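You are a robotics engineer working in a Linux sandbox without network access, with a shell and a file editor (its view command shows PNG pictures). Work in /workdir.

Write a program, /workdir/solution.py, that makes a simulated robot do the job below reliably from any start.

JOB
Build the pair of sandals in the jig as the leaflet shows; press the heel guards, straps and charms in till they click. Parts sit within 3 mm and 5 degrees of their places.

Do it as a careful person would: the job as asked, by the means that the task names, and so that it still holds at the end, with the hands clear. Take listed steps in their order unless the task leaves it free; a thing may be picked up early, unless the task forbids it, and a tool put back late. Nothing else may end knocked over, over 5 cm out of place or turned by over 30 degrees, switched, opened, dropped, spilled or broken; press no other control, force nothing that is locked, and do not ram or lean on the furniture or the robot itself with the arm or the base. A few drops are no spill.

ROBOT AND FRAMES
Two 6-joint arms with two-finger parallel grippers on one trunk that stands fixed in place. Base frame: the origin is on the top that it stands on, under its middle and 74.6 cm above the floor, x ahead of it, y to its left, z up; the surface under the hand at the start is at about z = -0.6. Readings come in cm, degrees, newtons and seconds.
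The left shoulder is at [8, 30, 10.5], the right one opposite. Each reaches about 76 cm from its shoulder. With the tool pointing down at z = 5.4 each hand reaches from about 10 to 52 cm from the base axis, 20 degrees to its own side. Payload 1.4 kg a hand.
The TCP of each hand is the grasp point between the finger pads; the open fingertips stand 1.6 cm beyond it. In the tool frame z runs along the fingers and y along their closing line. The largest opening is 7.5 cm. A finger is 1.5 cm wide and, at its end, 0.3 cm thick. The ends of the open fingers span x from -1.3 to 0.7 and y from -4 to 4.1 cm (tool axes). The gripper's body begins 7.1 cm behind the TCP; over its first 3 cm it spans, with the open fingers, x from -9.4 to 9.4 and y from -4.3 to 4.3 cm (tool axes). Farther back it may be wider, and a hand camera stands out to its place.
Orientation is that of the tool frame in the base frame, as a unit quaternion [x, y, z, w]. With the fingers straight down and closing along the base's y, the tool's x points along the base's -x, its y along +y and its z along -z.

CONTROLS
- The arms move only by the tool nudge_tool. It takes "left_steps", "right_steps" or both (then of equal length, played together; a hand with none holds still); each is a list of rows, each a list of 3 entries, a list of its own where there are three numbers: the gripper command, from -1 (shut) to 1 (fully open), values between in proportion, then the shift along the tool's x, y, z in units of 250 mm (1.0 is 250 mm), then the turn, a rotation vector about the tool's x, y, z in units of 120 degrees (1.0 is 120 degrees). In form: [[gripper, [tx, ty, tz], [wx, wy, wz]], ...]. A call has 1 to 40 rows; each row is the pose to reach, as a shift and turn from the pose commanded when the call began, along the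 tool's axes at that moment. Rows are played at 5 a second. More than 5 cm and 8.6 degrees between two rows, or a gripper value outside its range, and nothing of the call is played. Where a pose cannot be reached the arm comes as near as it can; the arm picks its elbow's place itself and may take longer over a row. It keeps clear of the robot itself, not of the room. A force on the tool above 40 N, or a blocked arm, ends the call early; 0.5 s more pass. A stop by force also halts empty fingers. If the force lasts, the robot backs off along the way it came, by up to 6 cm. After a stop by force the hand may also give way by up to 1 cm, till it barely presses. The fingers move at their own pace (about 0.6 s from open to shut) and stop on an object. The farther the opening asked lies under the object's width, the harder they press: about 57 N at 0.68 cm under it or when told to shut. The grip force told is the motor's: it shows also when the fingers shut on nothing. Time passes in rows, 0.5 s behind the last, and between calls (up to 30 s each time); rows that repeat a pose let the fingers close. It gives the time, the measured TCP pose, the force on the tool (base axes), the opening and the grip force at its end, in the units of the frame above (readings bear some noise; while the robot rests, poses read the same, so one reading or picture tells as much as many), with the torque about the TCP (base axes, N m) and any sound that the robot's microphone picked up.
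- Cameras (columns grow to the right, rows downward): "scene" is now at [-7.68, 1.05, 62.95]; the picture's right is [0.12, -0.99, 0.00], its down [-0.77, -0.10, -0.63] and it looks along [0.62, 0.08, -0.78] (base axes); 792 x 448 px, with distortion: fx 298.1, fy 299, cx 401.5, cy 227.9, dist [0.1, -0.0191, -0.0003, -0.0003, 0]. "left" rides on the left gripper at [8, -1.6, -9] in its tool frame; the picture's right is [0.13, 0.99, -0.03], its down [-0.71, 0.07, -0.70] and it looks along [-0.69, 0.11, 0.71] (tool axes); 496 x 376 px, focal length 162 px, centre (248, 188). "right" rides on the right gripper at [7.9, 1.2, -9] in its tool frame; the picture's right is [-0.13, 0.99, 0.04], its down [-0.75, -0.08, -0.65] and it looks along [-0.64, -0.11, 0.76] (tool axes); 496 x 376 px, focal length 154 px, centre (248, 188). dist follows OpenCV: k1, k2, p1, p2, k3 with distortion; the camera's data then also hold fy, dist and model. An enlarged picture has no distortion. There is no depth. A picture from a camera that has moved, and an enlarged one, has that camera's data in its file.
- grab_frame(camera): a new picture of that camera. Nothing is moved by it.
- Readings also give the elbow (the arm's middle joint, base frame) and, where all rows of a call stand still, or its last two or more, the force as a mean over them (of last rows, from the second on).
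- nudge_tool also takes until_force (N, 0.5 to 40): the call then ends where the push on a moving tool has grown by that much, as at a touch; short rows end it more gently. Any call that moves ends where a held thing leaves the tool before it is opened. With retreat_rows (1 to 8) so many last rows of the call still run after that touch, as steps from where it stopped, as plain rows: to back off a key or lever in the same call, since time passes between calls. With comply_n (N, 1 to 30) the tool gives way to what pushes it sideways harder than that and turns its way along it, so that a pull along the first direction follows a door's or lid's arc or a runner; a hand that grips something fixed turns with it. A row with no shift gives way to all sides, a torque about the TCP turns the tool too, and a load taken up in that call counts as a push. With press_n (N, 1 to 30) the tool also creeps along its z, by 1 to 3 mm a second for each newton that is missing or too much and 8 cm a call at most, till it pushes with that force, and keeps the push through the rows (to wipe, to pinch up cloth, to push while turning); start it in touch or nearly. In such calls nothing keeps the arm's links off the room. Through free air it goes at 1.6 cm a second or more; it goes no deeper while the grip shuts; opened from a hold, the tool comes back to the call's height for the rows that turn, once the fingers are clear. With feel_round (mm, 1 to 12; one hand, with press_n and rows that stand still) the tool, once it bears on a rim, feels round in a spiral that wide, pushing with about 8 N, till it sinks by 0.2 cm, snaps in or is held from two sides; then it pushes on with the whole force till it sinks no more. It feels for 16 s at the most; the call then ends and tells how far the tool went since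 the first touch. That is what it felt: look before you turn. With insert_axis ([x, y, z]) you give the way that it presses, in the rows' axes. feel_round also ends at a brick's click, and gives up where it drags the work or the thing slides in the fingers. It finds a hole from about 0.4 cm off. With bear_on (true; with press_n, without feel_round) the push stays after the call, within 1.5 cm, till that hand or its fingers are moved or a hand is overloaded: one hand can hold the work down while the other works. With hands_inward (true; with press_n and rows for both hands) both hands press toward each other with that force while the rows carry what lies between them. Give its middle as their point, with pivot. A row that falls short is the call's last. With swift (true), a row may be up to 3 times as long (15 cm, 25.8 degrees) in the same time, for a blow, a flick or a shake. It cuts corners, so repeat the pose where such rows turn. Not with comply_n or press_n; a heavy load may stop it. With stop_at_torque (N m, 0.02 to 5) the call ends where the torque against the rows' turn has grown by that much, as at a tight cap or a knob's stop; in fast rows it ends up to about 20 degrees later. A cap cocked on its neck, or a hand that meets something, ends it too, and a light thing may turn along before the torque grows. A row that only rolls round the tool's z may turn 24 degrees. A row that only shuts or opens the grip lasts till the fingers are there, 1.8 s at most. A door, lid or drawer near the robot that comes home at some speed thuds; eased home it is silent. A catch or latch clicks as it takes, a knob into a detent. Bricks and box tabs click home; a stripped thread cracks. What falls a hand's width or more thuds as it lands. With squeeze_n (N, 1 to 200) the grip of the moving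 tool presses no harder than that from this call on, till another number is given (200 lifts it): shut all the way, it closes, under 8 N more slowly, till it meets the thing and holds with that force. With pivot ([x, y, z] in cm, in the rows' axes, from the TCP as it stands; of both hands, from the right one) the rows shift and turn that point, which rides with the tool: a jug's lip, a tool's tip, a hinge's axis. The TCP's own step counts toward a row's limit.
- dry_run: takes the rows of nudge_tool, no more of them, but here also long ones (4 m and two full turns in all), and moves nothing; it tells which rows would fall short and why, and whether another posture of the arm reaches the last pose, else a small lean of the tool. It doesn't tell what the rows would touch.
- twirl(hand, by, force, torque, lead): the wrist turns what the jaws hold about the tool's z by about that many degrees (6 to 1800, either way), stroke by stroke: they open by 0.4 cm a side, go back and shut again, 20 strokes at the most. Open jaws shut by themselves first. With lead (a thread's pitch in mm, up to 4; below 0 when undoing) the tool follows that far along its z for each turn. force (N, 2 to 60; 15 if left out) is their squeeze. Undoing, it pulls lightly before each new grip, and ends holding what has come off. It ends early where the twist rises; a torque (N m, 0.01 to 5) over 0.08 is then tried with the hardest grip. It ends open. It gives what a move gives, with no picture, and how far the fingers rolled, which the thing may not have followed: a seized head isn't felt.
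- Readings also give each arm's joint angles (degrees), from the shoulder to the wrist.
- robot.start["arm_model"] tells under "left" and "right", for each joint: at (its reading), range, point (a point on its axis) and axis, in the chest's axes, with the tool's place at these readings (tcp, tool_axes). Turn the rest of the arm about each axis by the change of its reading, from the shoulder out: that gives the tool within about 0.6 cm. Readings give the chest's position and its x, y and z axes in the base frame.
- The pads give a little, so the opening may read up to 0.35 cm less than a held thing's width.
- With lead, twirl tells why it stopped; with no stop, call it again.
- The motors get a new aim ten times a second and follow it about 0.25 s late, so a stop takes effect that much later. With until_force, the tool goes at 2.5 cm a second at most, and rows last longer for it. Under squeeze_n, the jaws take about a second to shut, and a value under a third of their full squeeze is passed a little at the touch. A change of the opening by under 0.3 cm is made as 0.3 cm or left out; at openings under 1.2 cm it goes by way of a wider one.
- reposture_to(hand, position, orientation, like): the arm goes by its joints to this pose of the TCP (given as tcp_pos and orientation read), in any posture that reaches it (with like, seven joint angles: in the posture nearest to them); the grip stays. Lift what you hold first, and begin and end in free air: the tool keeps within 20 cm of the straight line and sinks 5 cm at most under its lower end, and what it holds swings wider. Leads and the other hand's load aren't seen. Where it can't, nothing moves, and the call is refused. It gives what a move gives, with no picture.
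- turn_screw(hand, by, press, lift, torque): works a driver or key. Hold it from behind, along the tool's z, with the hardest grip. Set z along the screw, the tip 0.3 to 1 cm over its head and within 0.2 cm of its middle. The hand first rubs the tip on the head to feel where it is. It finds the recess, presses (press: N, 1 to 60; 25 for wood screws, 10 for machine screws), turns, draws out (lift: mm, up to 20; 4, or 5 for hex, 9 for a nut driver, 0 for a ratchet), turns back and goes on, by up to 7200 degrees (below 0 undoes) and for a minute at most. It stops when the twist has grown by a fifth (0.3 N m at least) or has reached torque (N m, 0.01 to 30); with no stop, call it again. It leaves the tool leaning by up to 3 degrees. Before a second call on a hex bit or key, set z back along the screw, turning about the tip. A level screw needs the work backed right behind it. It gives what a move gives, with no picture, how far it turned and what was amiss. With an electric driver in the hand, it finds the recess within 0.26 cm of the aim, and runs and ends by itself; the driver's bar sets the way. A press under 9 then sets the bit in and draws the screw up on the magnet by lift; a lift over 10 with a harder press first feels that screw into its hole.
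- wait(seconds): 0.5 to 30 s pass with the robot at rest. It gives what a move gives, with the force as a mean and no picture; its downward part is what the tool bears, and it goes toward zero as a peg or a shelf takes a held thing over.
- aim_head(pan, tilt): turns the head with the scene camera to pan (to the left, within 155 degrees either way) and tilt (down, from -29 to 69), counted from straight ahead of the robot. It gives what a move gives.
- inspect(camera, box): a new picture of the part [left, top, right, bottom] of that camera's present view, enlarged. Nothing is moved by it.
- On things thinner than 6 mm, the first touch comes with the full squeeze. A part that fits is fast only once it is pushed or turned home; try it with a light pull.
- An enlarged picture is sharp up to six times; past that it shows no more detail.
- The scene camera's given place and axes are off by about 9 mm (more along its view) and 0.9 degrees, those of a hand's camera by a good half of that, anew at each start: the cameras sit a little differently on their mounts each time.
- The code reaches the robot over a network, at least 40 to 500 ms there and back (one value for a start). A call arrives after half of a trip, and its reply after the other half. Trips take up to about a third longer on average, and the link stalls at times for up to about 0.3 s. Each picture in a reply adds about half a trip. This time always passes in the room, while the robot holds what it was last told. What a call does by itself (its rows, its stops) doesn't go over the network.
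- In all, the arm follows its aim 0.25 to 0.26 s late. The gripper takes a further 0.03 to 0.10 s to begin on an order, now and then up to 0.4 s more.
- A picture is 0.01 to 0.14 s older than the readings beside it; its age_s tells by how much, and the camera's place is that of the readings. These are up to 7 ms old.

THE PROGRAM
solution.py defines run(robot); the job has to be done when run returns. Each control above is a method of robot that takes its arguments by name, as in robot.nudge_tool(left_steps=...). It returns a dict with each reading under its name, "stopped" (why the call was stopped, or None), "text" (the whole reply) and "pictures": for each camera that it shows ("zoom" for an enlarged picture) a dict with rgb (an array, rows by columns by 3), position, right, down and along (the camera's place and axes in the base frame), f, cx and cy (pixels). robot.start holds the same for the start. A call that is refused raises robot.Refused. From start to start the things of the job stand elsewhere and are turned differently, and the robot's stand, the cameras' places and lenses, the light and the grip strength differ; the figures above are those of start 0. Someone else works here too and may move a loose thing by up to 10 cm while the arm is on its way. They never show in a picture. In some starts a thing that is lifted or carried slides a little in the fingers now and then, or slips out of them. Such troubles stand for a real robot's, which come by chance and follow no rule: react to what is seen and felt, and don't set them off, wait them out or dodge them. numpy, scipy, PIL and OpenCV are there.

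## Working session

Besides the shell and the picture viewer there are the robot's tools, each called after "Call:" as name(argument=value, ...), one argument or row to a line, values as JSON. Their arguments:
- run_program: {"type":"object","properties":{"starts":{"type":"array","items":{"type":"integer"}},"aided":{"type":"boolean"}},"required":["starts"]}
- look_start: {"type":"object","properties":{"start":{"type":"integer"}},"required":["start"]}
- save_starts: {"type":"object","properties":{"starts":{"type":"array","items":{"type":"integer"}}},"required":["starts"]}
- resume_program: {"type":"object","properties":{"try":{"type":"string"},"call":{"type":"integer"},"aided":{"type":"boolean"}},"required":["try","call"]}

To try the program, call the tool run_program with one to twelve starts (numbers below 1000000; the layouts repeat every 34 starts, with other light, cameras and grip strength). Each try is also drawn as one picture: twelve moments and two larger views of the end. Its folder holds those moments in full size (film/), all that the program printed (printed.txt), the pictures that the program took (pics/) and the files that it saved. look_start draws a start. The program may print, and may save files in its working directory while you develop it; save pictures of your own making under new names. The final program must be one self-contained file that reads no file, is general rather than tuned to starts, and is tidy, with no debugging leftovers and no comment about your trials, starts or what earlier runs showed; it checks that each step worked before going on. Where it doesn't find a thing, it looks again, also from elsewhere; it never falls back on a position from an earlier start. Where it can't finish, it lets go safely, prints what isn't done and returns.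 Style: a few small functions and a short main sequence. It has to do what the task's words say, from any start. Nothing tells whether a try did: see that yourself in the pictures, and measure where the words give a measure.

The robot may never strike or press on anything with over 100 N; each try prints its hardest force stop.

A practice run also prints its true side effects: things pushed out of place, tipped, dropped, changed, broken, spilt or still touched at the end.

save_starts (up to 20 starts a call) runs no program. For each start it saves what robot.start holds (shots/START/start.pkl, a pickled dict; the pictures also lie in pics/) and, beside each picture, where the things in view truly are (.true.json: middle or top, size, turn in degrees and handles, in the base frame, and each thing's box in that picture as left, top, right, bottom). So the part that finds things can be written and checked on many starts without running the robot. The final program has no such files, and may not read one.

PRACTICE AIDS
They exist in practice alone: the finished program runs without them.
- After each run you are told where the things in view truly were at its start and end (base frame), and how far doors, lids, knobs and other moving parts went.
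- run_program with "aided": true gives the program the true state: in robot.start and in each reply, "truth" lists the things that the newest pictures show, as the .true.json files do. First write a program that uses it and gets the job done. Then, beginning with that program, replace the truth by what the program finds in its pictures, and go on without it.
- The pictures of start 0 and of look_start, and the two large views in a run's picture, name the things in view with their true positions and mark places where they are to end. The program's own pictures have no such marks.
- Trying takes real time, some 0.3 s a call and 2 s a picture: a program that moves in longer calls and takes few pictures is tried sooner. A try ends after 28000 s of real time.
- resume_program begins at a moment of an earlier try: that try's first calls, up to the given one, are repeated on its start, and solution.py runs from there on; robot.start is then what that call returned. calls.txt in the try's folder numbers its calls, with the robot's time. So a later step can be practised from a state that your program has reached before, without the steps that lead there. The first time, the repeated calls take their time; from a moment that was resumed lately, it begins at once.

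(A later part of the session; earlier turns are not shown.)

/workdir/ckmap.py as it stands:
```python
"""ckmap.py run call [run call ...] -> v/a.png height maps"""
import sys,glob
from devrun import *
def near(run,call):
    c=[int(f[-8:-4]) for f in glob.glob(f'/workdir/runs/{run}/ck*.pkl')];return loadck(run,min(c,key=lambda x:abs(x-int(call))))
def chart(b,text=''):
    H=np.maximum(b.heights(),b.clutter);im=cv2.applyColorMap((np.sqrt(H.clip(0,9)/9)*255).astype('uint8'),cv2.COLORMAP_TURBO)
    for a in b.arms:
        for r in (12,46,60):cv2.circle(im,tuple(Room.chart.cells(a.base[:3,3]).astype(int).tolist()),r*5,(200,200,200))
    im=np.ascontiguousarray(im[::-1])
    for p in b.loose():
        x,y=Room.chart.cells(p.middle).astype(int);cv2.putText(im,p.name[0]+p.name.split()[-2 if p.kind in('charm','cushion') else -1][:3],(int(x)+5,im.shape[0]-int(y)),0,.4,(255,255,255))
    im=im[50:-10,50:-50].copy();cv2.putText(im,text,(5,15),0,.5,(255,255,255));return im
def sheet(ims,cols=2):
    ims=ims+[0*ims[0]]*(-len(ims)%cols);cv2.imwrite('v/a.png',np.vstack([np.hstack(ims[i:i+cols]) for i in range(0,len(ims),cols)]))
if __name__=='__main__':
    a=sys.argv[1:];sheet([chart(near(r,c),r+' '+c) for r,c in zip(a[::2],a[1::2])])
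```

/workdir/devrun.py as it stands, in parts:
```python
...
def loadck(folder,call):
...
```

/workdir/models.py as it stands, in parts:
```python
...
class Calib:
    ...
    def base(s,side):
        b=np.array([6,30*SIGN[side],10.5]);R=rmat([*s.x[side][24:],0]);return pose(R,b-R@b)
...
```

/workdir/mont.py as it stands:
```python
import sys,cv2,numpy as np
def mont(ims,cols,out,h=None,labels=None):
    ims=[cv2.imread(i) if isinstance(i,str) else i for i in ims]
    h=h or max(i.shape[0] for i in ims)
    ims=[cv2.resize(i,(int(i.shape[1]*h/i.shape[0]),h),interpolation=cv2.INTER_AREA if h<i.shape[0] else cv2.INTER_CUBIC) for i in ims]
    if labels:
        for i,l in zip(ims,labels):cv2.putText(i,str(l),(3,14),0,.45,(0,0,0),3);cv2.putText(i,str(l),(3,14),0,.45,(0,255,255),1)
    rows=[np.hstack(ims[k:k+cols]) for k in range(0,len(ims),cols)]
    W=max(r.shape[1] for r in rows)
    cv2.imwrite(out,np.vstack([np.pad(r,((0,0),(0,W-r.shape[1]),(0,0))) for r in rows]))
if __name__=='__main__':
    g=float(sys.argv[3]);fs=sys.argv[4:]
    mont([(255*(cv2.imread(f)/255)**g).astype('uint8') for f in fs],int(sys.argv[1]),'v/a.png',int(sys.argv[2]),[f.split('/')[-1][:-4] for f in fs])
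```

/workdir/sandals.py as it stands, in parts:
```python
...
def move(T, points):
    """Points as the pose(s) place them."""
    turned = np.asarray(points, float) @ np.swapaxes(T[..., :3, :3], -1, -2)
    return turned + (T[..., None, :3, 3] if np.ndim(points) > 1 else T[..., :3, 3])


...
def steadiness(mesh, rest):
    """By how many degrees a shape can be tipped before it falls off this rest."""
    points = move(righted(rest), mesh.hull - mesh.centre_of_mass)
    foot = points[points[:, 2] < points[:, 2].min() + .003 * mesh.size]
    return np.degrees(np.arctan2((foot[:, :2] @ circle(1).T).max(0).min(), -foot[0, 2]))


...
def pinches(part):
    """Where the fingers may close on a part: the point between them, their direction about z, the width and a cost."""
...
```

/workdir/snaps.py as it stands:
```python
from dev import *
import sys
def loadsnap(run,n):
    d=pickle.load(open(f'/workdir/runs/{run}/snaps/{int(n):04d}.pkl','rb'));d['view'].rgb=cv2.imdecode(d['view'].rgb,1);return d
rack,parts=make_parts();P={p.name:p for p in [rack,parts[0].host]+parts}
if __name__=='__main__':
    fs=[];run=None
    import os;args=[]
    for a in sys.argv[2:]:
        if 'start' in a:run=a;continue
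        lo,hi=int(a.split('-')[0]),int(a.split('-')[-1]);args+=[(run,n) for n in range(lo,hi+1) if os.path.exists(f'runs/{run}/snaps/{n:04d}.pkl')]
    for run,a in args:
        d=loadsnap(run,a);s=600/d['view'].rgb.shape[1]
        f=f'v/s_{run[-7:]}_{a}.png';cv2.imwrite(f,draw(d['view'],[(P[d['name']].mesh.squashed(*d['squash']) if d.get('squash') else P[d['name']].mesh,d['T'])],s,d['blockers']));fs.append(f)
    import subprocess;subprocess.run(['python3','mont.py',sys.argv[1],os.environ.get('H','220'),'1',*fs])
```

```bash
cd /workdir && cat L; W=150 ./L 051_start219 "xxxx" | awk '$1>1320&&$1<1530' | grep -v "refit orange strap 0.[6-9]" | cut -c1-150
```

```text
#!/bin/sh
# L run [regex to drop] : compact log
grep -v "options\| jig \|settle${2:+\|$2}" /workdir/runs/$1/log.txt | sed 's/  */ /g; s/\[ /[/g; s/ \]/]/g; s/\([ [-]\)0\./\1./g; s/ [0-9]*s / /; s/ charm//g; s/ cushion//g; s/ heel//g; s/recognise .* -> /rec /' | cut -c1-${W:-170}
1321 rec white cloud .76 [.03 -.12 .18 .61 .44 -.06] tilt .75 low 5.36 
1321 direct white cloud left 2.83 strap [-5. 1.08] tilt .75 .0 tool .75 .0 pad [.07 1.44] w 1.15 2.25
1324 refit white cloud .92 [.01 -.03 -.04 -.96 -.34 -.25]
1325 felt inf
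1327 gripped white cloud width 1.01 of 1.15 force 51.2 [-.13 -.01 . -.13 .03 .18]
1329 refit orange strap .76 [-.02 -.09 -.01 .17 .26 .32]
1330 refit white cloud .6 [.11 .02 -.05 -.66 1.18 -1.32]
1330 put white cloud orange strap .01 lean .0 grasp off [.14 .04 -.12 .13 -1.32 -.94]
1334 refit white cloud .6 [-.04 . -.04 -.01 1.04 -.69]
1335 refit white cloud .61 [.28 .07 -.06 12.34 6.69 32.04]
1336 refit orange strap .6 [.16 -.06 -.04 .39 .08 -.03]
1340 depth .09 [.15 .13 -.11 .47 -.82 -.11]
1341 depth .09 [.01 -.04 -.09 .16 -.02 .06]
1342 depth .1 [-.16 -.07 -.1 .29 .26 .34]
1344 refit white cloud .56 [-. -.02 .06 1.7 -3.05 .18]
1345 refit white cloud .56 [.38 .04 .1 18.14 -25.4 43.82]
1346 refit orange strap .86 [.14 -.16 -.1 .03 .03 .16]
1351 depth -.05 [.24 .15 .03 .7 -1.14 -.19]
1352 depth -.03 [.07 . .04 .33 .37 .1]
1353 depth -.05 [-. -.05 .05 .66 .21 .29]
1355 refit white cloud .58 [.01 -. .04 -1.41 2.27 1.87]
1356 refit white cloud .63 [.35 .06 -.11 18.16 -21.14 43.43]
1357 refit orange strap .9 [.07 -.11 -.1 .1 .02 .27]
1359 depth .14 [.11 .07 -.16 .44 -.81 -.01]
1360 depth .13 [.06 -.03 -.13 .41 .28 -.02]
1361 depth .12 [-.09 -.02 -.12 .54 .07 .29]
1363 refit white cloud .55 [-. -. . .35 -1.32 -.18]
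1364 refit white cloud .57 [.28 .02 .15 15.31 -14.33 40.18]
1365 refit orange strap .85 [.12 -.16 -.09 .05 .18 .24]
1367 depth .14 [.1 .16 -.16 .7 -.55 -.1]
1369 push 6.0 [.9, 1.2, 6.9] [.11 .15 .35 .25 -1.12 -.18]
1373 refit orange strap .82 [. -.14 -.1 -.21 .1 .31]
1374 refit white cloud .51 [.06 -.03 -.11 2.85 -11.39 -2.89]
1374 misfit white cloud .06 .06 2.93 clicked False
1377 refit orange strap .75 [.07 -.04 -.01 .33 -.49 .29]
1380 push 6.8 [1.8, -2.0, 9.2] [.01 -.04 .45 .04 -.26 .09]
1381 push 13.6 [-.4, -.1, 13.6] [.04 -.13 .36 -.11 -.11 -.18]
1382 push 20.4 [.6, -1.3, 21.5] [.13 -.31 .32 -.7 -.79 -.24]
1383 TEXT stopped in row 5 (left hand): the force on the tool passed its limit at 62 N (the readings are from after the stop); the commanded pose is n
1383 STOP stopped in row 5 (left hand): the force on the tool passed its limit at 62 N (the readings are from after the stop); the commanded pose is n
1388 rec white cloud .35 [-2.17 .38 -1.16 -57.1 -62.5 36.16] tilt 85.67 low 3.86 
1388 rec white cloud .35 [-2.17 .38 -1.16 -57.1 -62.5 36.16] tilt 85.67 low 3.86 SLANT
1390 rec white cloud .34 [-2.17 .9 -1.33 -55.04 -61.56 35.54] tilt 83.99 low 3.69 
1390 rec white cloud .34 [-2.17 .9 -1.33 -55.04 -61.56 35.54] tilt 83.99 low 3.69 SLANT
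1392 rec white cloud .23 [-2.21 .31 1.01 -135.59 -109.15 -13.89] tilt 178.62 low 5.86 
1392 rec white cloud .23 [-2.21 .31 1.01 -135.59 -109.15 -13.89] tilt 178.62 low 5.86 SLANT
1392 TROUBLE white cloud the white cloud is not where it was seen
1394 look_over [-4.95 1.13 .] []
1396 rec white cloud .56 [.05 .13 .67 -179.69 6.51 2.79] tilt 179.37 low -.05 
1399 rec white cloud .69 [-.03 -.02 .07 .62 -.02 .41] tilt 179.38 low .06 
1399 aside white cloud left 76.51 None [-27.77 -.45] tilt 180.0 179.82 tool .0 .18 pad [-.39 1.45] w 1.8 2.4
1402 refit white cloud .85 [.04 .01 . .68 -.48 -.04]
1403 felt inf
1407 gripped white cloud width 1.63 of 1.8 force 51.2 [.04 -.02 .01 -.05 -. -.05]
1409 refit white cloud .66 [-. -.03 -.02 -.76 .75 -.24]
1409 put white cloud None .06 lean .0 grasp off [.03 .02 .01 -.82 -.74 -.21]
1412 refit white cloud .57 [. .05 -.05 -.82 .08 .64]
1413 refit white cloud .64 [-.07 .15 -.33 -34.54 -2.17 -38.69]
1418 rec white cloud .75 [-.03 -.26 -.01 -.25 1.11 -5.08] tilt 178.81 low -.03 
1418 aside white cloud left 44.04 None [-40.92 -2.01] tilt 180.0 102.0 tool 36.0 42.2 pad [-.13 1.6] w 1.31 2.41
1421 refit white cloud .83 [-.03 .03 -. -.57 .21 -.1]
1424 felt .05
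1425 refit white cloud .74 [-.05 -.06 -. 1.26 .82 -.37]
1430 gripped white cloud width 1.16 of 1.31 force 51.0 [. . .01 .01 .02 -.01]
1432 refit white cloud .59 [.07 . -.08 .68 -.35 .3]
1433 refit white cloud .59 [.01 -.03 -.08 -11.36 29.89 -43.15]
1433 put white cloud None 2.3 lean .0 grasp off [.1 .04 -.11 .43 -.42 .7]
1435 refit white cloud .61 [.02 .03 . .99 -1.78 1.68]
1440 rec white cloud .71 [-.06 -.84 -.71 62.88 30.32 -12.67] tilt 90.63 low -.19 
1440 aside white cloud left 13.53 strap [-5. 1.08] tilt 90.0 .0 tool 42.0 48.0 pad [.15 1.47] w 1.8 2.9
1443 refit white cloud .77 [-.04 -.06 -.09 -1.56 . 1.69]
1446 felt -.1
1447 refit white cloud .78 [.03 .02 . 1.09 -.38 -.48]
1451 gripped white cloud width 1.63 of 1.8 force 50.9 [-.03 .02 . .12 .1 .09]
1453 refit white cloud .71 [-.07 . -.04 1.72 -2.7 -.94]
1453 put white cloud orange strap 1.26 lean .0 grasp off [.18 .02 -.05 -.65 -3.15 -.62]
1456 refit white cloud .68 [-.04 .01 .02 1.15 2.61 .12]
1457 refit orange strap .24 [-.05 -.34 -.02 .35 .3 -.5]
1458 refit orange strap .66 [.2 -.59 .71 .14 -.09 -5.79]
1463 depth .29 [-.05 .01 -.29 .18 -.32 .13]
1468 rec white cloud .76 [.03 -.51 .99 .13 -.15 7.99] tilt .2 low 6.17 
1468 direct white cloud left 2.77 strap [-5. 1.08] tilt .2 .0 tool .2 .0 pad [.07 1.44] w 1.15 2.25
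1471 refit white cloud .8 [-.06 -.11 -.05 -.14 .55 .56]
1472 felt inf
1475 gripped white cloud width 1.01 of 1.15 force 50.7 [-.04 .02 -.01 .04 .01 .04]
1477 refit orange strap .45 [-.03 -.15 .07 .02 .52 -4.5]
1478 refit orange strap .58 [.09 -.36 .57 .81 .79 -5.27]
1479 refit white cloud .55 [.03 .04 -.04 -.09 .81 -.55]
1480 refit white cloud .6 [-.03 -.24 -.26 -27.88 -7.19 44.23]
1480 put white cloud orange strap .11 lean .0 grasp off [.15 .05 -.25 1.48 .96 -.06]
1483 refit white cloud .65 [-.01 . -.01 -.96 2.46 -.07]
1484 refit orange strap .22 [.07 -.15 .14 .23 -.14 .56]
1485 refit orange strap .27 [-.82 -.25 .37 .39 -.59 -1.34]
1490 depth -.6 [-.23 .14 .61 1.3 .45 -.09]
1491 depth -.61 [-.15 .16 .61 .64 .34 -.01]
1492 depth -.62 [-.08 .1 .62 .57 .46 .05]
1494 refit white cloud .64 [-. -. -. -.58 .2 .25]
1495 refit orange strap .23 [-.24 -.23 .17 .77 -.04 -1.64]
1496 refit orange strap .47 [.32 -.36 .64 1.54 .44 -4.52]
1501 depth -.04 [-.01 -.01 .04 .6 -.07 -.22]
1502 depth -.02 [-.02 -.05 .02 .53 .11 .18]
1503 depth .41 [-.17 -.09 -.41 .15 .19 .05]
1505 push 6.8 [3.7, -1.9, 9.1] [-.08 -.08 .15 -.06 .16 -.16]
1506 TEXT heard: snap
1506 push 13.6 [2.6, -.8, 14.7] [-.07 -.15 . -.37 .33 -.13]
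1510 refit orange strap .19 [.1 -.2 .02 -.09 .18 .48]
1511 refit orange strap .24 [-.99 -.38 .46 .28 -.53 -.46]
1511 TROUBLE white cloud the orange strap has left its place
1511 == left sole real 2840 cpu 249
1514 refit left sole .4 [-.15 -.27 .83 -1.83 6.01 -7.09]
1515 rec left sole .6 [-.16 -.52 1.03 .55 -.33 -7.53] tilt .64 low 1.31 
1515 rec left sole .6 [-.16 -.52 1.03 .55 -.33 -7.53] tilt .64 low 1.31 SLANT
1516 rec white cloud .77 [-.05 -.55 .81 1.07 .53 -4.97] tilt 1.19 low 5.99 
1516 aside white cloud left 10.69 None [-22.21 -.61] tilt 1.19 .0 tool 1.19 .0 pad [.07 1.3] w 1.15 2.25
1519 refit white cloud .9 [.04 .01 -.03 -.73 .24 -.4]
1520 felt inf
1523 gripped white cloud width 1.01 of 1.15 force 50.7 [-.04 .01 . . -.02 .07]
1525 refit orange strap .14 [.2 .09 .07 -.11 -.02 -.08]
1526 refit orange strap .2 [-1. 1.07 .4 -.6 .18 .64]
1529 TROUBLE left sole the orange strap has left its place
```

```bash
cd /workdir && W=150 ./L 051_start222 "xxxx" | awk '$1>1545&&$1<1604' | cut -c1-150; python3 - <<'E'
import glob,re
import numpy as np
rows=[]
for f in sorted(glob.glob('runs/05[01]_*/log.txt')):
    L=[l for l in open(f) if 'settle' not in l]
    for i,(a,b) in enumerate(zip(L,L[1:])):
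        ma,mb=(re.match(r'(\d+) \d+s +refit (.*) ([\d.]+) \[(.*)\]',x) for x in (a,b))
        if ma and mb and ma[2]==mb[2] and 'charm' in ma[2] and float(ma[3])<=.6 and int(mb[1])==int(ma[1])+1:
            g=np.array(mb[4].split(),float)
            rows.append((ma[2].split()[1][:3],float(ma[3]),float(mb[3]),round(np.linalg.norm(g[3:])),f[14:17],ma[1]))
rows.sort(key=lambda r:(r[0],r[1]))
print(len(rows));print(' '.join('%s:%.2f>%.2f,%d(%s@%s)'%r for r in rows).replace('0.','.'))
E
```

```text
1546 refit green diamond .81 [.01 .03 -. .33 .85 .25]
1548 gripped green diamond width 1.25 of 1.37 force 51.0 [-.02 .03 .01 .05 -. .07]
1550 refit green diamond .82 [.01 -.03 -.06 .13 1.01 -.08]
1550 put green diamond teal strap 1.7 lean .0 grasp off [.14 -.03 .02 -.96 -.04 -.82]
1554 refit green diamond .8 [.03 .09 . .41 .26 .86]
1555 refit teal strap .7 [-.03 .1 -.07 .32 -.06 .74]
1559 depth .21 [.03 . -.22 .2 -.34 .05]
1560 TEXT heard: snap
1560 depth .56 [-.05 -.02 -.56 -.22 -.26 .12]
1567 rec green diamond .78 [-.03 .01 -.29 .36 .93 .93] tilt .99 low 4.89 
1567 direct green diamond right 4.63 strap [5. 1.08] tilt .99 .0 tool .99 .0 pad [.4 1.61] w 1.37 2.47
1570 refit green diamond .91 [-.05 -.06 .02 -.22 .22 -.17]
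1571 felt inf
1576 gripped green diamond width 1.25 of 1.37 force 51.0 [-.06 -.02 -. .14 -.02 .15]
1578 refit teal strap .32 [-.31 .2 .24 -.1 -.29 .21]
1579 refit teal strap .34 [-.22 .17 .49 .01 -.71 .06]
1580 refit green diamond .68 [.1 -.04 -.04 -.47 .51 .49]
1580 put green diamond teal strap .02 lean .0 grasp off [-.03 . -.14 .33 .66 .6]
1583 refit green diamond .63 [.01 -.01 .03 .64 .45 -.68]
1584 refit teal strap .14 [-.07 -.12 -.14 .1 .2 -.73]
1585 refit teal strap .15 [-.71 -.25 -.15 .77 -.68 -.7]
1585 TROUBLE green diamond the teal strap has left its place
1585 put green diamond None .02 lean .0 grasp off [. . . -. . .]
1587 refit green diamond .65 [.01 -.01 .02 -.11 -.42 -.43]
1590 TEXT stopped in row 1 (right hand): the force on the tool passed its limit at 48 N (the readings are from after the stop); the commanded pose is 
1590 STOP stopped in row 1 (right hand): the force on the tool passed its limit at 48 N (the readings are from after the stop); the commanded pose is 
1593 == right sole real 2512 cpu 232
1596 refit right sole .29 [.19 -.38 .34 13.68 3.44 -.13]
1597 rec right sole .68 [.04 -.12 -.79 -.16 1.56 -.82] tilt 1.57 low -.52 
1597 misfit right sole .13 -.69 .82 clicked False
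1597 == green diamond real 2515 cpu 233
1599 rec green diamond .23 [-.46 .41 .32 -10.37 98.63 -51.26] tilt 94.6 low .13 
1599 rec green diamond .23 [-.46 .41 .32 -10.37 98.63 -51.26] tilt 94.6 low .13 SLANT
1601 rec green diamond .26 [-.4 .6 .22 -15.94 98.69 -55.13] tilt 94.62 low .07 
1601 rec green diamond .26 [-.4 .6 .22 -15.94 98.69 -55.13] tilt 94.62 low .07 SLANT
1603 rec green diamond .14 [-.68 -.55 .51 -4.59 59.97 -70.08] tilt 56.05 low .52 
1603 TROUBLE green diamond the green diamond is not where it was seen
60
bal:.57>.59,54(216@138) clo:.32>.44,56(219@1658) clo:.48>.57,51(219@1653) clo:.49>.63,69(173@1258) clo:.50>.58,47(171@204) clo:.53>.62,46(173@1243) clo:.55>.51,65(173@1247) clo:.55>.50,53(217@373) clo:.55>.57,45(219@1363) clo:.55>.60,53(219@1479) clo:.56>.62,51(212@1336) clo:.56>.61,51(212@1544) clo:.56>.56,54(219@1344) clo:.57>.63,55(180@934) clo:.57>.63,53(212@1483) clo:.57>.67,54(212@1522) clo:.57>.58,53(213@1637) clo:.57>.61,54(216@1283) clo:.57>.64,52(219@1412) clo:.57>.71,42(224@1242) clo:.58>.61,66(177@374) clo:.58>.67,47(212@1505) clo:.58>.53,57(216@1288) clo:.58>.63,52(219@1355) clo:.58>.62,54(219@1613) clo:.58>.60,55(219@1649) clo:.59>.65,63(171@208) clo:.59>.59,54(219@1432) clo:.60>.58,56(172@933) clo:.60>.63,59(212@1502) clo:.60>.61,35(219@1334) clo:.60>.65,69(224@1239) dia:.55>.75,55(170@1325) dia:.56>.58,53(213@1759) dia:.58>.62,54(171@1325) dia:.58>.64,48(217@1644) dia:.58>.61,53(223@1668) dia:.59>.68,55(173@1366) dia:.59>.70,54(175@1554) dia:.59>.63,59(223@1664) dia:.60>.68,46(213@1731) flo:.54>.54,49(215@1772) flo:.56>.69,59(170@760) flo:.56>.60,57(175@1619) flo:.57>.64,56(170@1412) flo:.58>.60,55(177@595) flo:.58>.58,55(215@1780) flo:.59>.61,53(170@1416) flo:.59>.67,54(176@1111) flo:.59>.61,117(177@598) hea:.30>.42,64(171@1386) hea:.31>.73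,98(222@156) hea:.37>.80,37(218@1448) hea:.46>.81,41(171@1403) hea:.53>.75,42(218@159) hea:.55>.85,45(218@1502) hea:.58>.80,44(171@1378) sta:.58>.65,55(213@1695) sta:.59>.66,54(212@1702) sta:.59>.62,54(213@1699)
```

```bash
cd /workdir; python3 - <<'E'
import glob,re
# when is the snap heard, per start, for charms
for f in sorted(glob.glob('runs/05[01]_*/log.txt')):
    L=[l for l in open(f) if 'settle' not in l and 'refit' not in l];out=[];cur=''
    for i,l in enumerate(L):
        w=l.split()
        if len(w)>4 and w[2] in('aside','direct'):cur=w[2][0]+w[4][:3]
        if 'snap' in l:
            n=L[i+1].split();out.append(cur+':'+(n[3] if n[2]=='push' else n[2]))
    print(f[14:17],' '.join(out))
E
```

```text
170 dhee:20.4 dhee:20.4 dstr:20.4 dstr:20.4 dclo:13.6 dsta:13.6 ddia:6.8 dhea:13.6 dflo:34.0
171 dhee:20.4 dhee:20.4 dstr:20.4 dstr:20.4 dclo:13.6 dbal:13.6 dsta:6.8 ddia:13.6 dhea:13.6 dflo:13.6
172 dhee:20.4 dhee:20.4 dstr:20.4 dstr:20.4 dclo:13.6 dbal:13.6 dsta:STOP
173 dhee:20.4 dhee:20.4 dstr:20.4 dstr:20.4 dclo:13.6 dbal:13.6 dsta:13.6 ddia:6.8 dhea:13.6 dflo:13.6
174 dhee:27.2 dhee:20.4 dstr:20.4 dstr:20.4 dclo:13.6 dbal:13.6 dsta:6.8 ddia:13.6
175 dhee:20.4 dhee:20.4 dstr:20.4 dstr:20.4 dbal:6.0 dsta:13.6 ddia:13.6 dhea:depth dflo:6.8
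176 dhee:20.4 dhee:27.2 dstr:20.4 dstr:20.4 dclo:6.8 dbal:13.6 dsta:13.6 ddia:13.6 dhea:6.8 dflo:depth
177 dhee:20.4 dhee:20.4 dstr:20.4 dstr:20.4 dclo:13.6 dbal:13.6 dsta:13.6 ddia:6.8 dhea:20.4 dflo:13.6
180 dhee:20.4 dhee:27.2 dstr:20.4 dstr:20.4 dclo:13.6 dbal:13.6 dsta:13.6 ddia:13.6 dhea:6.0 dflo:13.6
186 dhee:20.4 dstr:20.4 dstr:20.4 dclo:13.6 dsta:13.6 ddia:6.8 dhea:6.8 dflo:6.8
212 dstr:27.2 dstr:20.4 dbal:13.6 dsta:13.6 ddia:6.8 dhea:13.6 dflo:13.6
213 dstr:20.4 dstr:20.4 dclo:13.6 dbal:13.6 dsta:6.8 ddia:6.8 dhea:depth dflo:6.8
215 dstr:20.4 dstr:20.4 dclo:13.6 dbal:13.6 dsta:13.6 ddia:13.6 dhea:20.4 dflo:13.6
216 dstr:20.4 dstr:20.4 dclo:6.8 dbal:13.6 dsta:6.8 ddia:13.6 dhea:13.6 dflo:13.6
217 dstr:20.4 dstr:20.4 dbal:STOP dsta:13.6 ddia:STOP dhea:13.6 dflo:13.6
218 dstr:20.4 dstr:20.4 dclo:13.6 dbal:13.6 dsta:6.8 ddia:6.8 dhea:13.6 dflo:6.8
219 dhee:20.4 dstr:20.4 dstr:20.4 dclo:13.6
221 dstr:20.4 dstr:20.4 dclo:13.6 dbal:13.6 dsta:13.6 ddia:13.6 dhea:13.6 dflo:13.6
222 dstr:20.4 dstr:20.4 dclo:13.6 dbal:13.6 dsta:depth adia:depth
223 dstr:27.2 dstr:27.2 dclo:13.6 dbal:13.6 dsta:13.6 ddia:34.0 dhea:20.4 dflo:6.8
224 dstr:27.2 dstr:27.2 dbal:13.6 dsta:13.6 ddia:13.6 dhea:13.6 dflo:13.6
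227 
```

```bash
cd /workdir && python3 - <<'E'
import glob,re
# charm entries: depth sequences, then what followed
for f in sorted(glob.glob('runs/05[01]_*/log.txt')):
    L=[l for l in open(f) if 'settle' not in l and 'refit' not in l];out=[];on=False
    for i,l in enumerate(L):
        w=l.split()
        if len(w)<4:continue
        if w[2] in('aside','direct'):
            on='charm' in l and 'strap' in l
            if on:out.append('|'+w[2][0]+w[4][:2])
        elif on and w[2]=='depth':out.append(str(round(float(w[3])*100)))
        elif on and 'snap' in l:out.append('S')
    print(f[14:17],' '.join(out))
E
```

```text
170 |acl 14 |dcl 27 S |dst 40 S |ddi 27 S |dhe 45 S |dfl 33 S
171 |acl -36 |dcl 46 S |dba 15 13 15 11 12 12 50 S |dst 39 S |ddi 26 S |ahe 6 6 2 38 |dhe -4 37 S |dfl 53 S
172 |acl 12 |dcl 18 18 65 S |dba 36 S |dst -1 -4 -2 0 -1 2 29 S |dst 53
173 |acl |acl 11 |dcl -74 -75 -75 38 S |dba 41 S |dst 50 S |ddi 47 S |dhe 7 10 9 41 S |dfl 3 52 S
174 |acl 25 |dcl 43 S |dba 45 S |dst 54 S |ddi 34 S |ahe |dhe |ahe |dhe |ahe |dhe |ahe
175 |dba 8 61 S |dst 46 S |ddi 19 61 S |dhe 6 20 S 56 |dfl 44 S
176 |acl 27 |dcl 31 S |dba 6 55 S |dst 45 S |ddi 40 S |dhe 20 55 S |dfl 16 S 74
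177 |acl 3 |dcl 0 2 40 S |dba 32 S |dst 50 S |ddi 50 S |dhe 4 5 6 2 4 3 30 S |dfl 5 48 S
180 |dcl 51 S |dba 53 S |dst 49 S |ddi 18 18 18 44 S |dhe 44 S |dfl 45 S
186 |acl 13 |dcl 3 1 3 -1 45 S |dst 32 S |ddi 46 S |dhe 8 50 S |dfl 39 S
212 |dba 45 S |dst 59 S |adi 44 |ddi 46 S |dhe 39 S |dfl 46 S
213 |acl |acl |acl |acl 22 |dcl 46 S |dba 53 S |dst 42 S |ddi |ddi 35 S |dhe 9 58 |dhe 1 3 S 62 |dfl 5 44 S
215 |acl 26 |dcl 47 S |dba 40 S |ast 47 |dst 8 53 S |ddi 31 S |dhe 53 S |dfl 14 18 17 39 S
216 |acl 18 |dcl 40 S |dba 19 60 S |dst 30 S |ddi 49 S |dhe 54 S |dfl 30 S
217 |acl |dba 29 S |dst 18 20 20 52 S |ddi 37 S |dhe 45 S |dfl 51 S
218 |acl 17 |dcl 4 33 S |dba 36 S |dst 39 S |ddi 46 S |ahe 18 34 |dhe -5 44 S |dfl 52 S
219 |acl 12 |dcl 9 9 10 -5 -3 -5 14 13 12 14 |acl 29 |dcl -60 -61 -62 -4 -2 41 S |dcl |dba |aba |aba |aba |dst |dst |dst |dst |dst |dst |dst |dst |dst |dst
221 |acl 33 |dcl -3 12 46 S |dba 43 S |ast 16 |dst 50 S |ddi 45 S |dhe 6 8 7 4 55 |dhe 1 4 -1 -3 48 S |dfl 30 S
222 |acl 30 |dcl 41 S |dba 51 S |dst 28 |ast 14 21 23 20 30 |dst 17 S 75 |adi 21 S 56 |ddi |dhe |dhe |dhe |dhe |dhe |dhe |dhe |dhe |dhe |dhe |dhe |dhe |dfl 49 |dfl |afl |dfl |dfl |dfl |afl |afl |afl |afl |dfl |afl |dfl |dfl |dfl |afl |afl |dfl |afl |dfl
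223 |acl 24 |dcl 36 S |dba 50 S |dst 44 S |ddi 22 27 S |dhe 29 S |dfl 53 S
224 |acl 18 |dcl |dba 48 S |dst 48 S |ddi 46 S |dhe 22 49 S |dfl 46 S
227 
```

```bash
cd /workdir && ls runs/051_start216 | grep -v "^ck" | head -20; for s in 051_start216 051_start224 051_start218; do grep -E "heart" runs/$s/log.txt | grep -v "options" | tail -9 | sed 's/  */ /g; s/ charm//g' | cut -c1-140; echo; done
```

```text
calls.txt
film
film.png
layout.pkl
log.txt
pics
plan0026.pkl
plan0026.png
plan0105.pkl
plan0105.png
printed.txt
snaps
solution.py
1412 3400s refit red heart 0.93 [-0.08 0.06 0. 0.53 -0.23 -0.23]
1417 3417s gripped red heart width 1.46 of 1.64 force 58.8 [ 0.05 0.06 0.02 0.03 0.17 -0.18]
1419 3419s refit red heart 0.88 [ 0.02 -0.05 -0. -0.46 -0.63 -0.16]
1419 3419s put red heart teal strap 1.07 lean 0.0 grasp off [-0.08 -0.02 -0.1 -0.15 -0.81 -0.18]
1423 3430s refit red heart 0.86 [ 0. 0.01 0. 0.33 -0.16 0.59]
1436 3460s refit red heart 0.95 [-0.03 0.02 0.1 0.01 0.07 2.36]
1436 3460s misfit red heart 0.04 0.1 2.36 clicked False
1447 3490s recognise red heart -> red heart 0.85 [-0.06 -0.21 -0.08 -0.04 -0.68 3.36] tilt 0.6 low 5.19 
1447 3490s misfit red heart 0.2 0.02 5.73 clicked True

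1588 3519s refit red heart 0.9 [-0.07 -0.09 -0. -0.06 -0.31 0.19]
1591 3528s gripped red heart width 1.47 of 1.64 force 52.0 [ 0.02 -0.04 0.01 -0.11 -0.05 -0.03]
1593 3530s refit red heart 0.86 [ 0.03 0.07 -0.02 -0.31 -0.44 -1.6 ]
1593 3530s put red heart teal strap 0.84 lean 0.0 grasp off [ 0.12 0.05 -0.07 -0.14 -0.38 -1.71]
1596 3537s refit red heart 0.84 [ 0. -0.02 0.01 0.59 -0.28 -0.26]
1607 3559s refit red heart 0.91 [-0.04 0.03 0.1 0.56 -0.61 2.18]
1607 3559s misfit red heart 0.06 0.11 2.19 clicked False
1617 3585s recognise red heart -> red heart 0.81 [ 0.07 -0.12 -0.03 0.05 1.19 1.72] tilt 0.87 low 5.25 
1617 3585s misfit red heart 0.09 0.08 3.9 clicked True

1563 3292s recognise red heart -> red heart 0.79 [-0.11 -0.02 0.28 0.76 0.77 -4.3 ] tilt 1.08 low 5.46 
1563 3292s direct red heart right 4.59 strap [5. 2.98] tilt 1.08 0.0 tool 7.04 6.0 pad [0.56 1.47] w 1.64 2.74
1566 3298s refit red heart 0.83 [ 0.05 0. -0.02 -0.73 -0.11 -0.94]
1572 3315s gripped red heart width 1.49 of 1.64 force 50.9 [-0.03 -0.01 -0. 0.07 -0.03 0.09]
1575 3317s refit red heart 0.73 [ 0.03 -0.02 -0.05 0.13 -0.17 -3.46]
1575 3317s put red heart teal strap 0.13 lean 0.0 grasp off [ 0.19 0.03 -0.13 -0.6 0.31 -3.44]
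1578 3322s refit red heart 0.81 [ 0. 0.03 -0.04 -0.44 -0.33 1.16]
1592 3351s refit red heart 0.94 [-0.01 -0.02 0.06 0.71 -0.13 1.7 ]
1592 3351s misfit red heart 0.02 0.07 1.7 clicked True
```

```bash
cd /workdir && W=150 ./L 051_start218 "xxxx" | awk '($1>1372&&$1<1510)||!($1>0)' | grep -v "\^\|~~" | cut -c1-150 | head -90
```

```text
1375 refit red heart .86 [.02 -.13 -.08 .28 -.25 .13]
1378 felt -.2
1379 refit red heart .85 [.14 .09 .01 -.38 .48 -1.3]
1384 gripped red heart width .0 of 1.5 force 34.6 [-.13 .28 .92 .8 .16 .54]
1386 TROUBLE red heart the fingers missed the red heart
1388 rec red heart .85 [.25 -.52 -.97 .84 1. -.06] tilt 89.75 low -.23 
1388 aside red heart right 50.04 None [49.97 -16.92] tilt 90.0 56.54 tool 16.43 23.81 pad [-.21 1.52] w 1.5 2.6
1391 refit red heart .81 [.02 -.08 -.07 .19 -.09 -.27]
1394 felt -.12
1395 refit red heart .79 [-.11 .05 -. -.11 -.36 -.05]
1397 gripped red heart width .0 of 1.5 force 35.9 [-.1 .01 .97 .84 .47 .04]
1399 TROUBLE red heart the fingers missed the red heart
1401 rec red heart .86 [.51 -.97 -1.03 .4 1.27 5.47] tilt 89.8 low -.21 
1401 aside red heart right 51.11 None [23.11 4.64] tilt 90.0 56.54 tool 11.3 35.1 pad [.52 1.5] w 1.5 2.6
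1404 refit red heart .84 [-.02 -.15 -.08 .31 -.16 .06]
1407 felt -.22
1408 refit red heart .83 [.09 .13 .01 -.19 .71 -.98]
1412 gripped red heart width 1.25 of 1.5 force 51.6 [-.06 -.03 .12 -.16 .06 .02]
1413 TEXT stopped in row 3 (right hand): the held thing left the tool; the commanded pose is now the measured one
1413 STOP stopped in row 3 (right hand): the held thing left the tool; the commanded pose is now the measured one [3.39 23.98 98.67 69.19 10.32 40.41]
1415 TROUBLE red heart stopped in row 3 (right hand): the held thing left the tool; the commanded pose is now the measured one
1417 look_over [21.5 -4.7 .] []
1419 rec red heart .88 [.06 .13 .01 -.44 1.07 -1.3] tilt 89.69 low -.19 
1421 rec red heart .87 [-.01 -.03 -.19 1.34 1.3 .16] tilt 89.71 low -.2 
1421 aside red heart right 55.97 None [-20.24 -.2] tilt 90.0 56.54 tool 16.43 23.81 pad [.49 1.52] w 1.5 2.1
1424 refit red heart .79 [-.05 -.1 -.06 -.01 -.63 -.29]
1427 felt -.11
1428 refit red heart .76 [.09 .05 . .33 .2 -.36]
1433 gripped red heart width .0 of 1.5 force 39.5 [-.02 .26 .96 1.3 -.02 .71]
1435 TROUBLE red heart the fingers missed the red heart
1437 rec red heart .85 [.31 -.56 -1.02 -.35 1.7 .27] tilt 89.72 low -.2 
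1437 aside red heart right 71.1 None [-23.07 -2.18] tilt 90.0 90.0 tool 26.39 26.39 pad [.56 1.44] w 1.5 2.6
1440 refit red heart .89 [-.08 -.04 -.12 .78 .36 -.58]
1443 felt -.19
1444 refit red heart .84 [.18 .1 .01 .34 .12 .12]
1446 gripped red heart width 1.25 of 1.5 force 50.7 [-.01 .13 .09 .27 .08 -.01]
1448 refit red heart .37 [-.03 -.02 .01 -4.73 -5.69 6.61]
1449 refit red heart .8 [-.46 -.45 .41 -10.35 35.4 -.55]
1449 put red heart None inf lean .0 grasp off [-.11 -.6 .26 -21.45 -.24 8.15]
1449 TROUBLE red heart CRASH Traceback (most recent call last):

1449 put red heart None 1.29 lean .0 grasp off [. . . -. -. -.]
1451 refit red heart .78 [-.01 -. . .25 -.05 .11]
1456 rec red heart .78 [-.12 -.19 -.25 1.13 .51 .16] tilt 90.15 low -.26 
1456 aside red heart right 43.84 None [50.78 -14.84] tilt 90.0 56.54 tool 31.87 10.21 pad [-.27 1.54] w 1.5 2.6
1459 refit red heart .86 [.05 -.06 -.03 -.42 -.72 .68]
1462 felt -.03
1463 refit red heart .78 [.04 .02 -. -1.61 -.5 -1.19]
1465 gripped red heart width .0 of 1.5 force 35.2 [.09 -.04 .6 .31 .5 -.31]
1467 TROUBLE red heart the fingers missed the red heart
1469 rec red heart .8 [-.74 -.64 -.83 2.89 .86 -4.82] tilt 89.96 low -.29 
1469 aside red heart right 50.04 None [-26.13 -6.69] tilt 90.0 56.54 tool 11.3 35.1 pad [-.42 1.5] w 1.5 2.6
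1472 refit red heart .78 [.18 -.18 -.05 -.77 .2 .1]
1475 felt -.21
1476 refit red heart .72 [-.16 -.01 . .07 -1.02 -.05]
1478 gripped red heart width 1.29 of 1.5 force 51.0 [-.01 -.04 .01 -.1 -.01 .03]
1480 refit red heart .71 [-.21 .11 .16 -4.32 -1.1 -.06]
1480 put red heart None 1.77 lean .0 grasp off [.19 .21 .22 4.63 -.17 -.13]
1483 refit red heart .78 [-. .01 .01 1.29 1.41 -1.03]
1490 rec red heart .78 [-.13 .1 -.09 24.81 -22.37 -2.26] tilt 89.93 low -.19 
1490 aside red heart left 46.82 None [-29.41 -1.03] tilt 90.0 56.54 tool 31.87 10.21 pad [.37 1.54] w 1.5 2.6
1493 refit red heart .92 [-.19 .05 -.14 -.15 -.53 .07]
1496 felt -.2
1497 refit red heart .9 [.19 .03 .01 .02 .21 .63]
1500 gripped red heart width 1.25 of 1.5 force 51.3 [.02 .04 .05 .13 .05 -.02]
1502 refit red heart .55 [-.08 -.08 .02 3.14 7.53 -4.11]
1503 refit red heart .85 [-.49 -.4 -.09 -45.06 1.18 -.84]
1503 put red heart None .16 lean .0 grasp off [-.18 .32 .21 11.93 -3.23 -6.94]
1505 refit red heart .87 [.02 -.02 .03 -.4 -.37 -.18]
```

```bash
cd /workdir && export OPENBLAS_NUM_THREADS=1 && H=260 python3 snaps.py 4 051_start218 1379 1395 1408 1449 1463 1476 1480 1503 && cat > t71.py <<'E'
import sandals,devrun,sys,glob
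from sandals import *
sandals.log=lambda *a:None
np.set_printoptions(precision=2,suppress=True,linewidth=200)
def ck(run,call):
    call=max(c for c in (int(f[-8:-4]) for f in glob.glob('/workdir/runs/%s/ck*'%run)) if c<=call)
    return devrun.loadck(run,call)
E
python3 - <<'E'
from t71 import *
b=ck('051_start218',1390);p=b.parts[16]
print(p.T, [(r,round(steadiness(p.mesh,r))) for r in p.rests])
for x in pinches(p)[:14]:print(np.array(x[0]),x[1],round(x[2],2),round(x[3],2))
E
```

```text
[[-0.52 -0.55  0.65 20.67]
 [ 0.45  0.47  0.76 -3.12]
 [-0.73  0.69  0.    1.29]
 [ 0.    0.    0.    1.  ]] [(array([-0., -0.,  1.]), 53), (array([-0.,  1., -0.]), 31), (array([ 0.73, -0.68, -0.  ]), 36), (array([-0.73, -0.68, -0.  ]), 35), (array([ 0.  ,  0.73, -0.69]), 13), (array([-0.61, -0.57, -0.55]), 7), (array([ 0.61, -0.57, -0.55]), 7), (array([-0.39,  0.5 , -0.77]), -2), (array([ 0.39,  0.5 , -0.77]), -2), (array([-0.96,  0.27,  0.  ]), 6), (array([0.96, 0.27, 0.  ]), 6), (array([-0., -0., -1.]), 2)]
[0.   0.26 0.47] 0 1.64 1.52
[-0.    0.26  0.47] 9 1.62 2.78
[0.   0.27 0.47] 18 1.57 1.49
[0.   0.27 0.47] 27 1.55 2.65
[0.   0.27 0.47] 36 1.5 3.94
[ 0.35 -0.1   0.47] 45 1.45 2.92
[ 0.29 -0.06  0.47] 54 1.5 1.67
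[ 0.26 -0.04  0.47] 63 1.55 2.54
[ 0.26 -0.04  0.47] 72 1.56 1.68
[ 0.26 -0.04  0.47] 81 1.54 2.94
[ 0.   -0.04  0.47] 90 1.48 0.74
[-0.26 -0.04  0.47] 99 1.54 2.94
[-0.26 -0.04  0.47] 108 1.56 1.68
[-0.26 -0.04  0.47] 117 1.55 2.54
```

View /workdir/v/a.png

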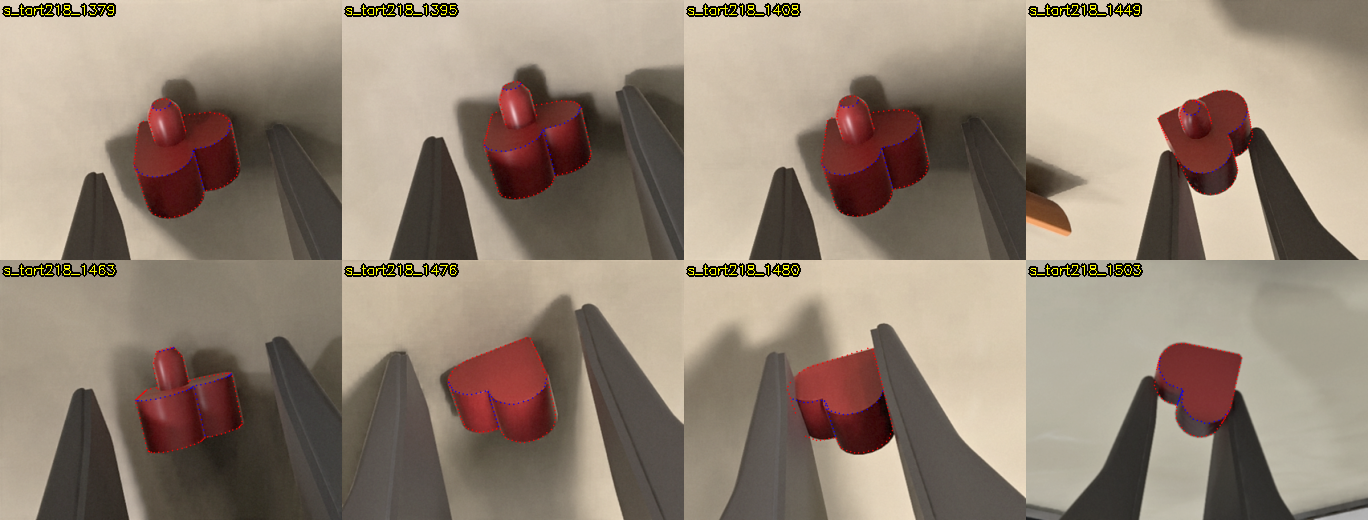

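```bash
cd /workdir && export OPENBLAS_NUM_THREADS=1 && W=150 ./L 051_start215 "SLANT" | awk '($1>1145&&$1<1240)' | cut -c1-150; echo;  W=150 ./L 051_start223 "SLANT\|look_over" | awk '($1>385&&$1<520)' | cut -c1-170
```

```text
1147 rec orange strap .98 [-.21 -.32 .28 .35 .01 .24] tilt .35 low .26 
1147 shove yellow star left [4.31 25.43 .7] [6.22 -6.22 .] 39.12 side -.6 axis .0
1150 refit yellow star .91 [-.38 -.26 .08 .59 .24 1.51]
1160 rec orange strap .82 [.25 .22 -.09 .51 .34 -.48] tilt .61 low -.12 
1164 rec yellow star -.0 [.2 -2.32 .21 6.28 -123.41 125.02] tilt 89.25 low .08 
1169 rec yellow star .06 [1.14 1.02 2.22 26.97 46.36 149.28] tilt 38.81 low 2.27 
1171 rec yellow star .08 [1.22 -.07 1.61 -68.28 85.27 -91.71] tilt 93.02 low 1.41 
1171 TROUBLE orange strap the yellow star is not where it was seen
1171 == yellow star real 1824 cpu 222
1173 look_over [9.96 19.77 .] []
1177 rec yellow star .8 [-.09 .73 -.8 -.14 -.98 -4.6] tilt 90.97 low -.15 
1177 == orange strap real 1833 cpu 223
1181 rec orange strap .95 [.1 .23 -.06 -.27 .31 .07] tilt .41 low -.07 
1181 shove yellow star left [6.24 23.96 .67] [7.62 -4.4 .] 42.52 side -.63 axis .89
1184 refit yellow star .83 [.27 -.04 -.07 -1.74 .42 .03]
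1198 rec orange strap .92 [-.23 -.16 .03 -.09 .15 .22] tilt .17 low .02 
1200 rec yellow star .02 [.72 -.19 1.71 -102.15 -64.35 -25.] tilt 43.4 low 1.9 
1202 rec yellow star .06 [1.1 -.63 1.51 -107.58 -62.43 -35.81] tilt 39.44 low 1.69 
1207 rec yellow star .55 [-3.39 3.07 .43 -.04 -1.79 26.34] tilt 88.26 low .43 
1207 TROUBLE orange strap the yellow star is not where it was seen
1207 == yellow star real 1874 cpu 229
1209 look_over [13.16 19.96 .] []
1214 rec yellow star .78 [.16 .07 -.16 .79 -1.37 .48] tilt 88.6 low -.12 
1214 == orange strap real 1882 cpu 230
1216 rec orange strap .81 [.12 -.06 -.05 .18 .13 -.41] tilt .23 low -.06 
1216 shove yellow star left [8.77 23.63 .67] [-8.31 -4.8 .] 34.79 side .53 axis 1.0
1219 refit yellow star .83 [-.19 -.01 .02 .4 -1.24 .29]
1230 rec orange strap .98 [-.14 .15 -.01 -.28 .58 .52] tilt .64 low -.03 
1233 rec yellow star -.09 [.48 .39 .25 2.25 -3.61 .72] tilt 85.78 low .25 
1237 rec yellow star .01 [-.93 -1.45 -.53 121.32 -66.74 77.42] tilt 42.2 low -.34 
1239 rec yellow star .02 [-.83 -1.61 -1.48 -59.05 -117.74 -21.76] tilt 49.02 low -1.33 
1239 TROUBLE orange strap the yellow star is not where it was seen
1239 == yellow star real 1920 cpu 236

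388 rec right round .92 [-.07 -.02 .14 1.6 -.03 1.54] tilt 1.52 low .07 
391 rec right round .62 [-.22 -.3 -.65 -12.26 12.32 10.51] tilt 17.35 low -1.09 
391 shove right round left [-27.18 -20.79 .77] [-7.62 4.4 .] 50.59 side .61 axis .05
392 TEXT left hand out of reach, approached as far as the arm can: row 8 (row 8: the arm would meet the robot's body; short by .6 cm and 5.0 degrees)
392 STOP None [15.32 11.83 134.03 76.48 -8.21 -43.19] [11.39 15.49 133.52 77.97 -9.32 -43.47]
394 TROUBLE right round the arm fell short
398 rec right round .86 [.27 .18 -.52 14.93 -8.31 15.62] tilt .9 low -.1 
398 shove right round left [-26.97 -20.68 .35] [-8.5 2.28 .] 48.12 side -.65 axis .0
403 refit right round .91 [-.06 .17 .03 .33 1.79 .68]
413 rec right round -.12 [-1.16 -.16 -.3 -2.22 -.38 19.27] tilt 2.24 low -.35 
416 rec right round -.08 [1.17 -1.9 1.76 3.09 3.14 9.3] tilt 4.4 low 1.64 
419 rec right round -.12 [-1.75 1.48 .5 .81 2.06 -4.26] tilt 2.22 low .44 
419 TROUBLE right round the right round is not where it was seen
427 rec right round .99 [.02 -.07 .22 1.45 1.29 1.74] tilt 2.21 low -.01 
430 rec right round .62 [-.21 -.22 -.57 -13.62 13.47 10.82] tilt 19.13 low -1.06 
430 shove right round left [-27.9 -20.55 .81] [-8.02 2.15 .] 48.77 side -.61 axis .13
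434 refit right round .54 [.08 .28 -.19 2.01 -2.41 2.41]
435 rec right round .97 [.15 .32 -.36 14.68 -9.32 2.97] tilt 2.41 low .06 
435 TROUBLE right round the right round has moved
437 rec right round 1.0 [-.04 -.08 .01 1.25 1.94 12.31] tilt 2.31 low -.05 
437 shove right round left [-27.83 -20.4 .35] [-8.5 2.28 .] 45.81 side -.57 axis .0
440 refit right round .92 [.03 .08 .05 .3 1.63 .14]
450 rec right round -.12 [-1.59 1.04 1.23 -.8 .43 13.65] tilt .91 low 1.2 
452 rec right round -.15 [1.55 -1.23 -.56 -1.95 3.97 3.53] tilt 4.42 low -.67 
454 rec right round -.16 [1.53 -1.26 -.75 .38 5.7 1.16] tilt 5.71 low -.89 
454 TROUBLE right round the right round is not where it was seen
462 rec right round .99 [.01 -.02 .17 1.12 1.85 2.49] tilt 2.22 low .0 
464 rec right round 1.01 [-.02 -. .05 1.04 2.01 .52] tilt 2.27 low -.01 
464 shove right round left [-27.85 -20.38 .35] [-8.02 2.15 .] 46.61 side -.51 axis .0
467 refit right round .93 [-.05 .06 .06 .21 .91 .02]
478 rec right round -.16 [1.72 -1.4 -.65 .25 -.64 -1.13] tilt .69 low -.67 
480 rec right round -.12 [-1.49 1.16 1.44 4.12 -4.93 -.27] tilt 6.42 low 1.28 
482 rec right round -.12 [-1.5 1.11 1.2 1.82 4.59 9.2] tilt 4.93 low 1.08 
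482 TROUBLE right round the right round is not where it was seen
490 rec right round 1.02 [-.05 .08 -.26 .76 .77 11.22] tilt 1.0 low .05 
493 rec right round 1.0 [-.01 -.1 .06 .95 1.82 4.1] tilt 2.06 low .0 
493 shove right round left [-27.86 -20.38 .35] [-7.62 4.4 .] 48.15 side -.58 axis .0
494 TEXT left hand out of reach, approached as far as the arm can: row 6 (row 6: the arm would meet the robot's body; short by .5 cm and 3.0 degrees)
494 STOP None [2.19 11.4 134.21 75.89 4.98 47.11] [.4 14.1 134.04 76.85 5.69 47.65]
496 TROUBLE right round the arm fell short
498 rec right round .99 [-.05 . .1 .06 2.09 .6] tilt 2.09 low .04 
498 shove right round left [-27.9 -20.38 .35] [-8.02 2.15 .] 44.7 side -.56 axis .0
501 refit right round .88 [-.01 .07 .01 .28 1.59 .39]
511 rec right round -.16 [1.74 -1.19 -.46 -.87 1.05 9.7] tilt 1.36 low -.49 
513 rec right round -.15 [-2.32 .66 1.36 1.3 1.57 8.57] tilt 2.04 low 1.3 
515 rec right round -.11 [-1.7 .36 .45 4.59 -.07 -.01] tilt 4.59 low .33 
515 TROUBLE right round the right round is not where it was seen
519 rec right round 1.02 [-.09 .09 -.11 1.19 1.13 12.8] tilt 1.56 low .04 
```

```bash
cd /workdir && export OPENBLAS_NUM_THREADS=1 && H=260 python3 snaps.py 4 051_start223 391 437 440 467 && cp v/a.png v/b.png && awk '$1>=464&&$1<=478' runs/051_start223/log.txt | cut -c1-150; sed -n 466,477p runs/051_start223/calls.txt | cut -c1-200; python3 - <<'E'
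from t71 import *
b=ck('051_start223',464);p=b.parts[4];print(p.name,p.middle,b.arms[0].base[:3],move(inv(b.arms[0].base),p.middle))
E
python3 ckmap.py 051_start223 $(ls runs/051_start223/ck04[5-6]* | head -1 | sed 's/.*ck0//; s/.pkl//'); python3 mont.py 1 330 1 v/b.png v/a.png
```

```text
464 862s  recognise right round cushion -> right round cushion 1.01 [-0.02 -0.    0.05  1.04  2.01  0.52] tilt 2.27 low -0.01 
464 862s  shove right round cushion left [-27.85 -20.38   0.35] [-8.02  2.15  0.  ] 46.61 side -0.51 axis 0.0
467 870s   refit right round cushion 0.93 [-0.05  0.06  0.06  0.21  0.91  0.02]
468 874s   settle 0.08 [-0.01  0.08  0.02  0.16  0.05 -0.02]
478 897s  recognise right round cushion -> right round cushion -0.16 [ 1.72 -1.4  -0.65  0.25 -0.64 -1.13] tilt 0.69 low -0.67 
466 869.8 s nudge_tool
467 869.8 s inspect
468 873.6 s nudge_tool
469 875.4 s nudge_tool
470 877.3 s nudge_tool
471 879.1 s nudge_tool
472 884.5 s nudge_tool
473 886.7 s nudge_tool
474 888.2 s nudge_tool
475 890.2 s nudge_tool
476 895.8 s nudge_tool
477 896.8 s nudge_tool
right round cushion [-27.84 -20.37   0.35] [[  0.07  -1.     0.01 -24.38]
 [  1.     0.07  -0.   -26.94]
 [  0.     0.01   1.    10.46]] [  6.32   3.84 -10.13]
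```

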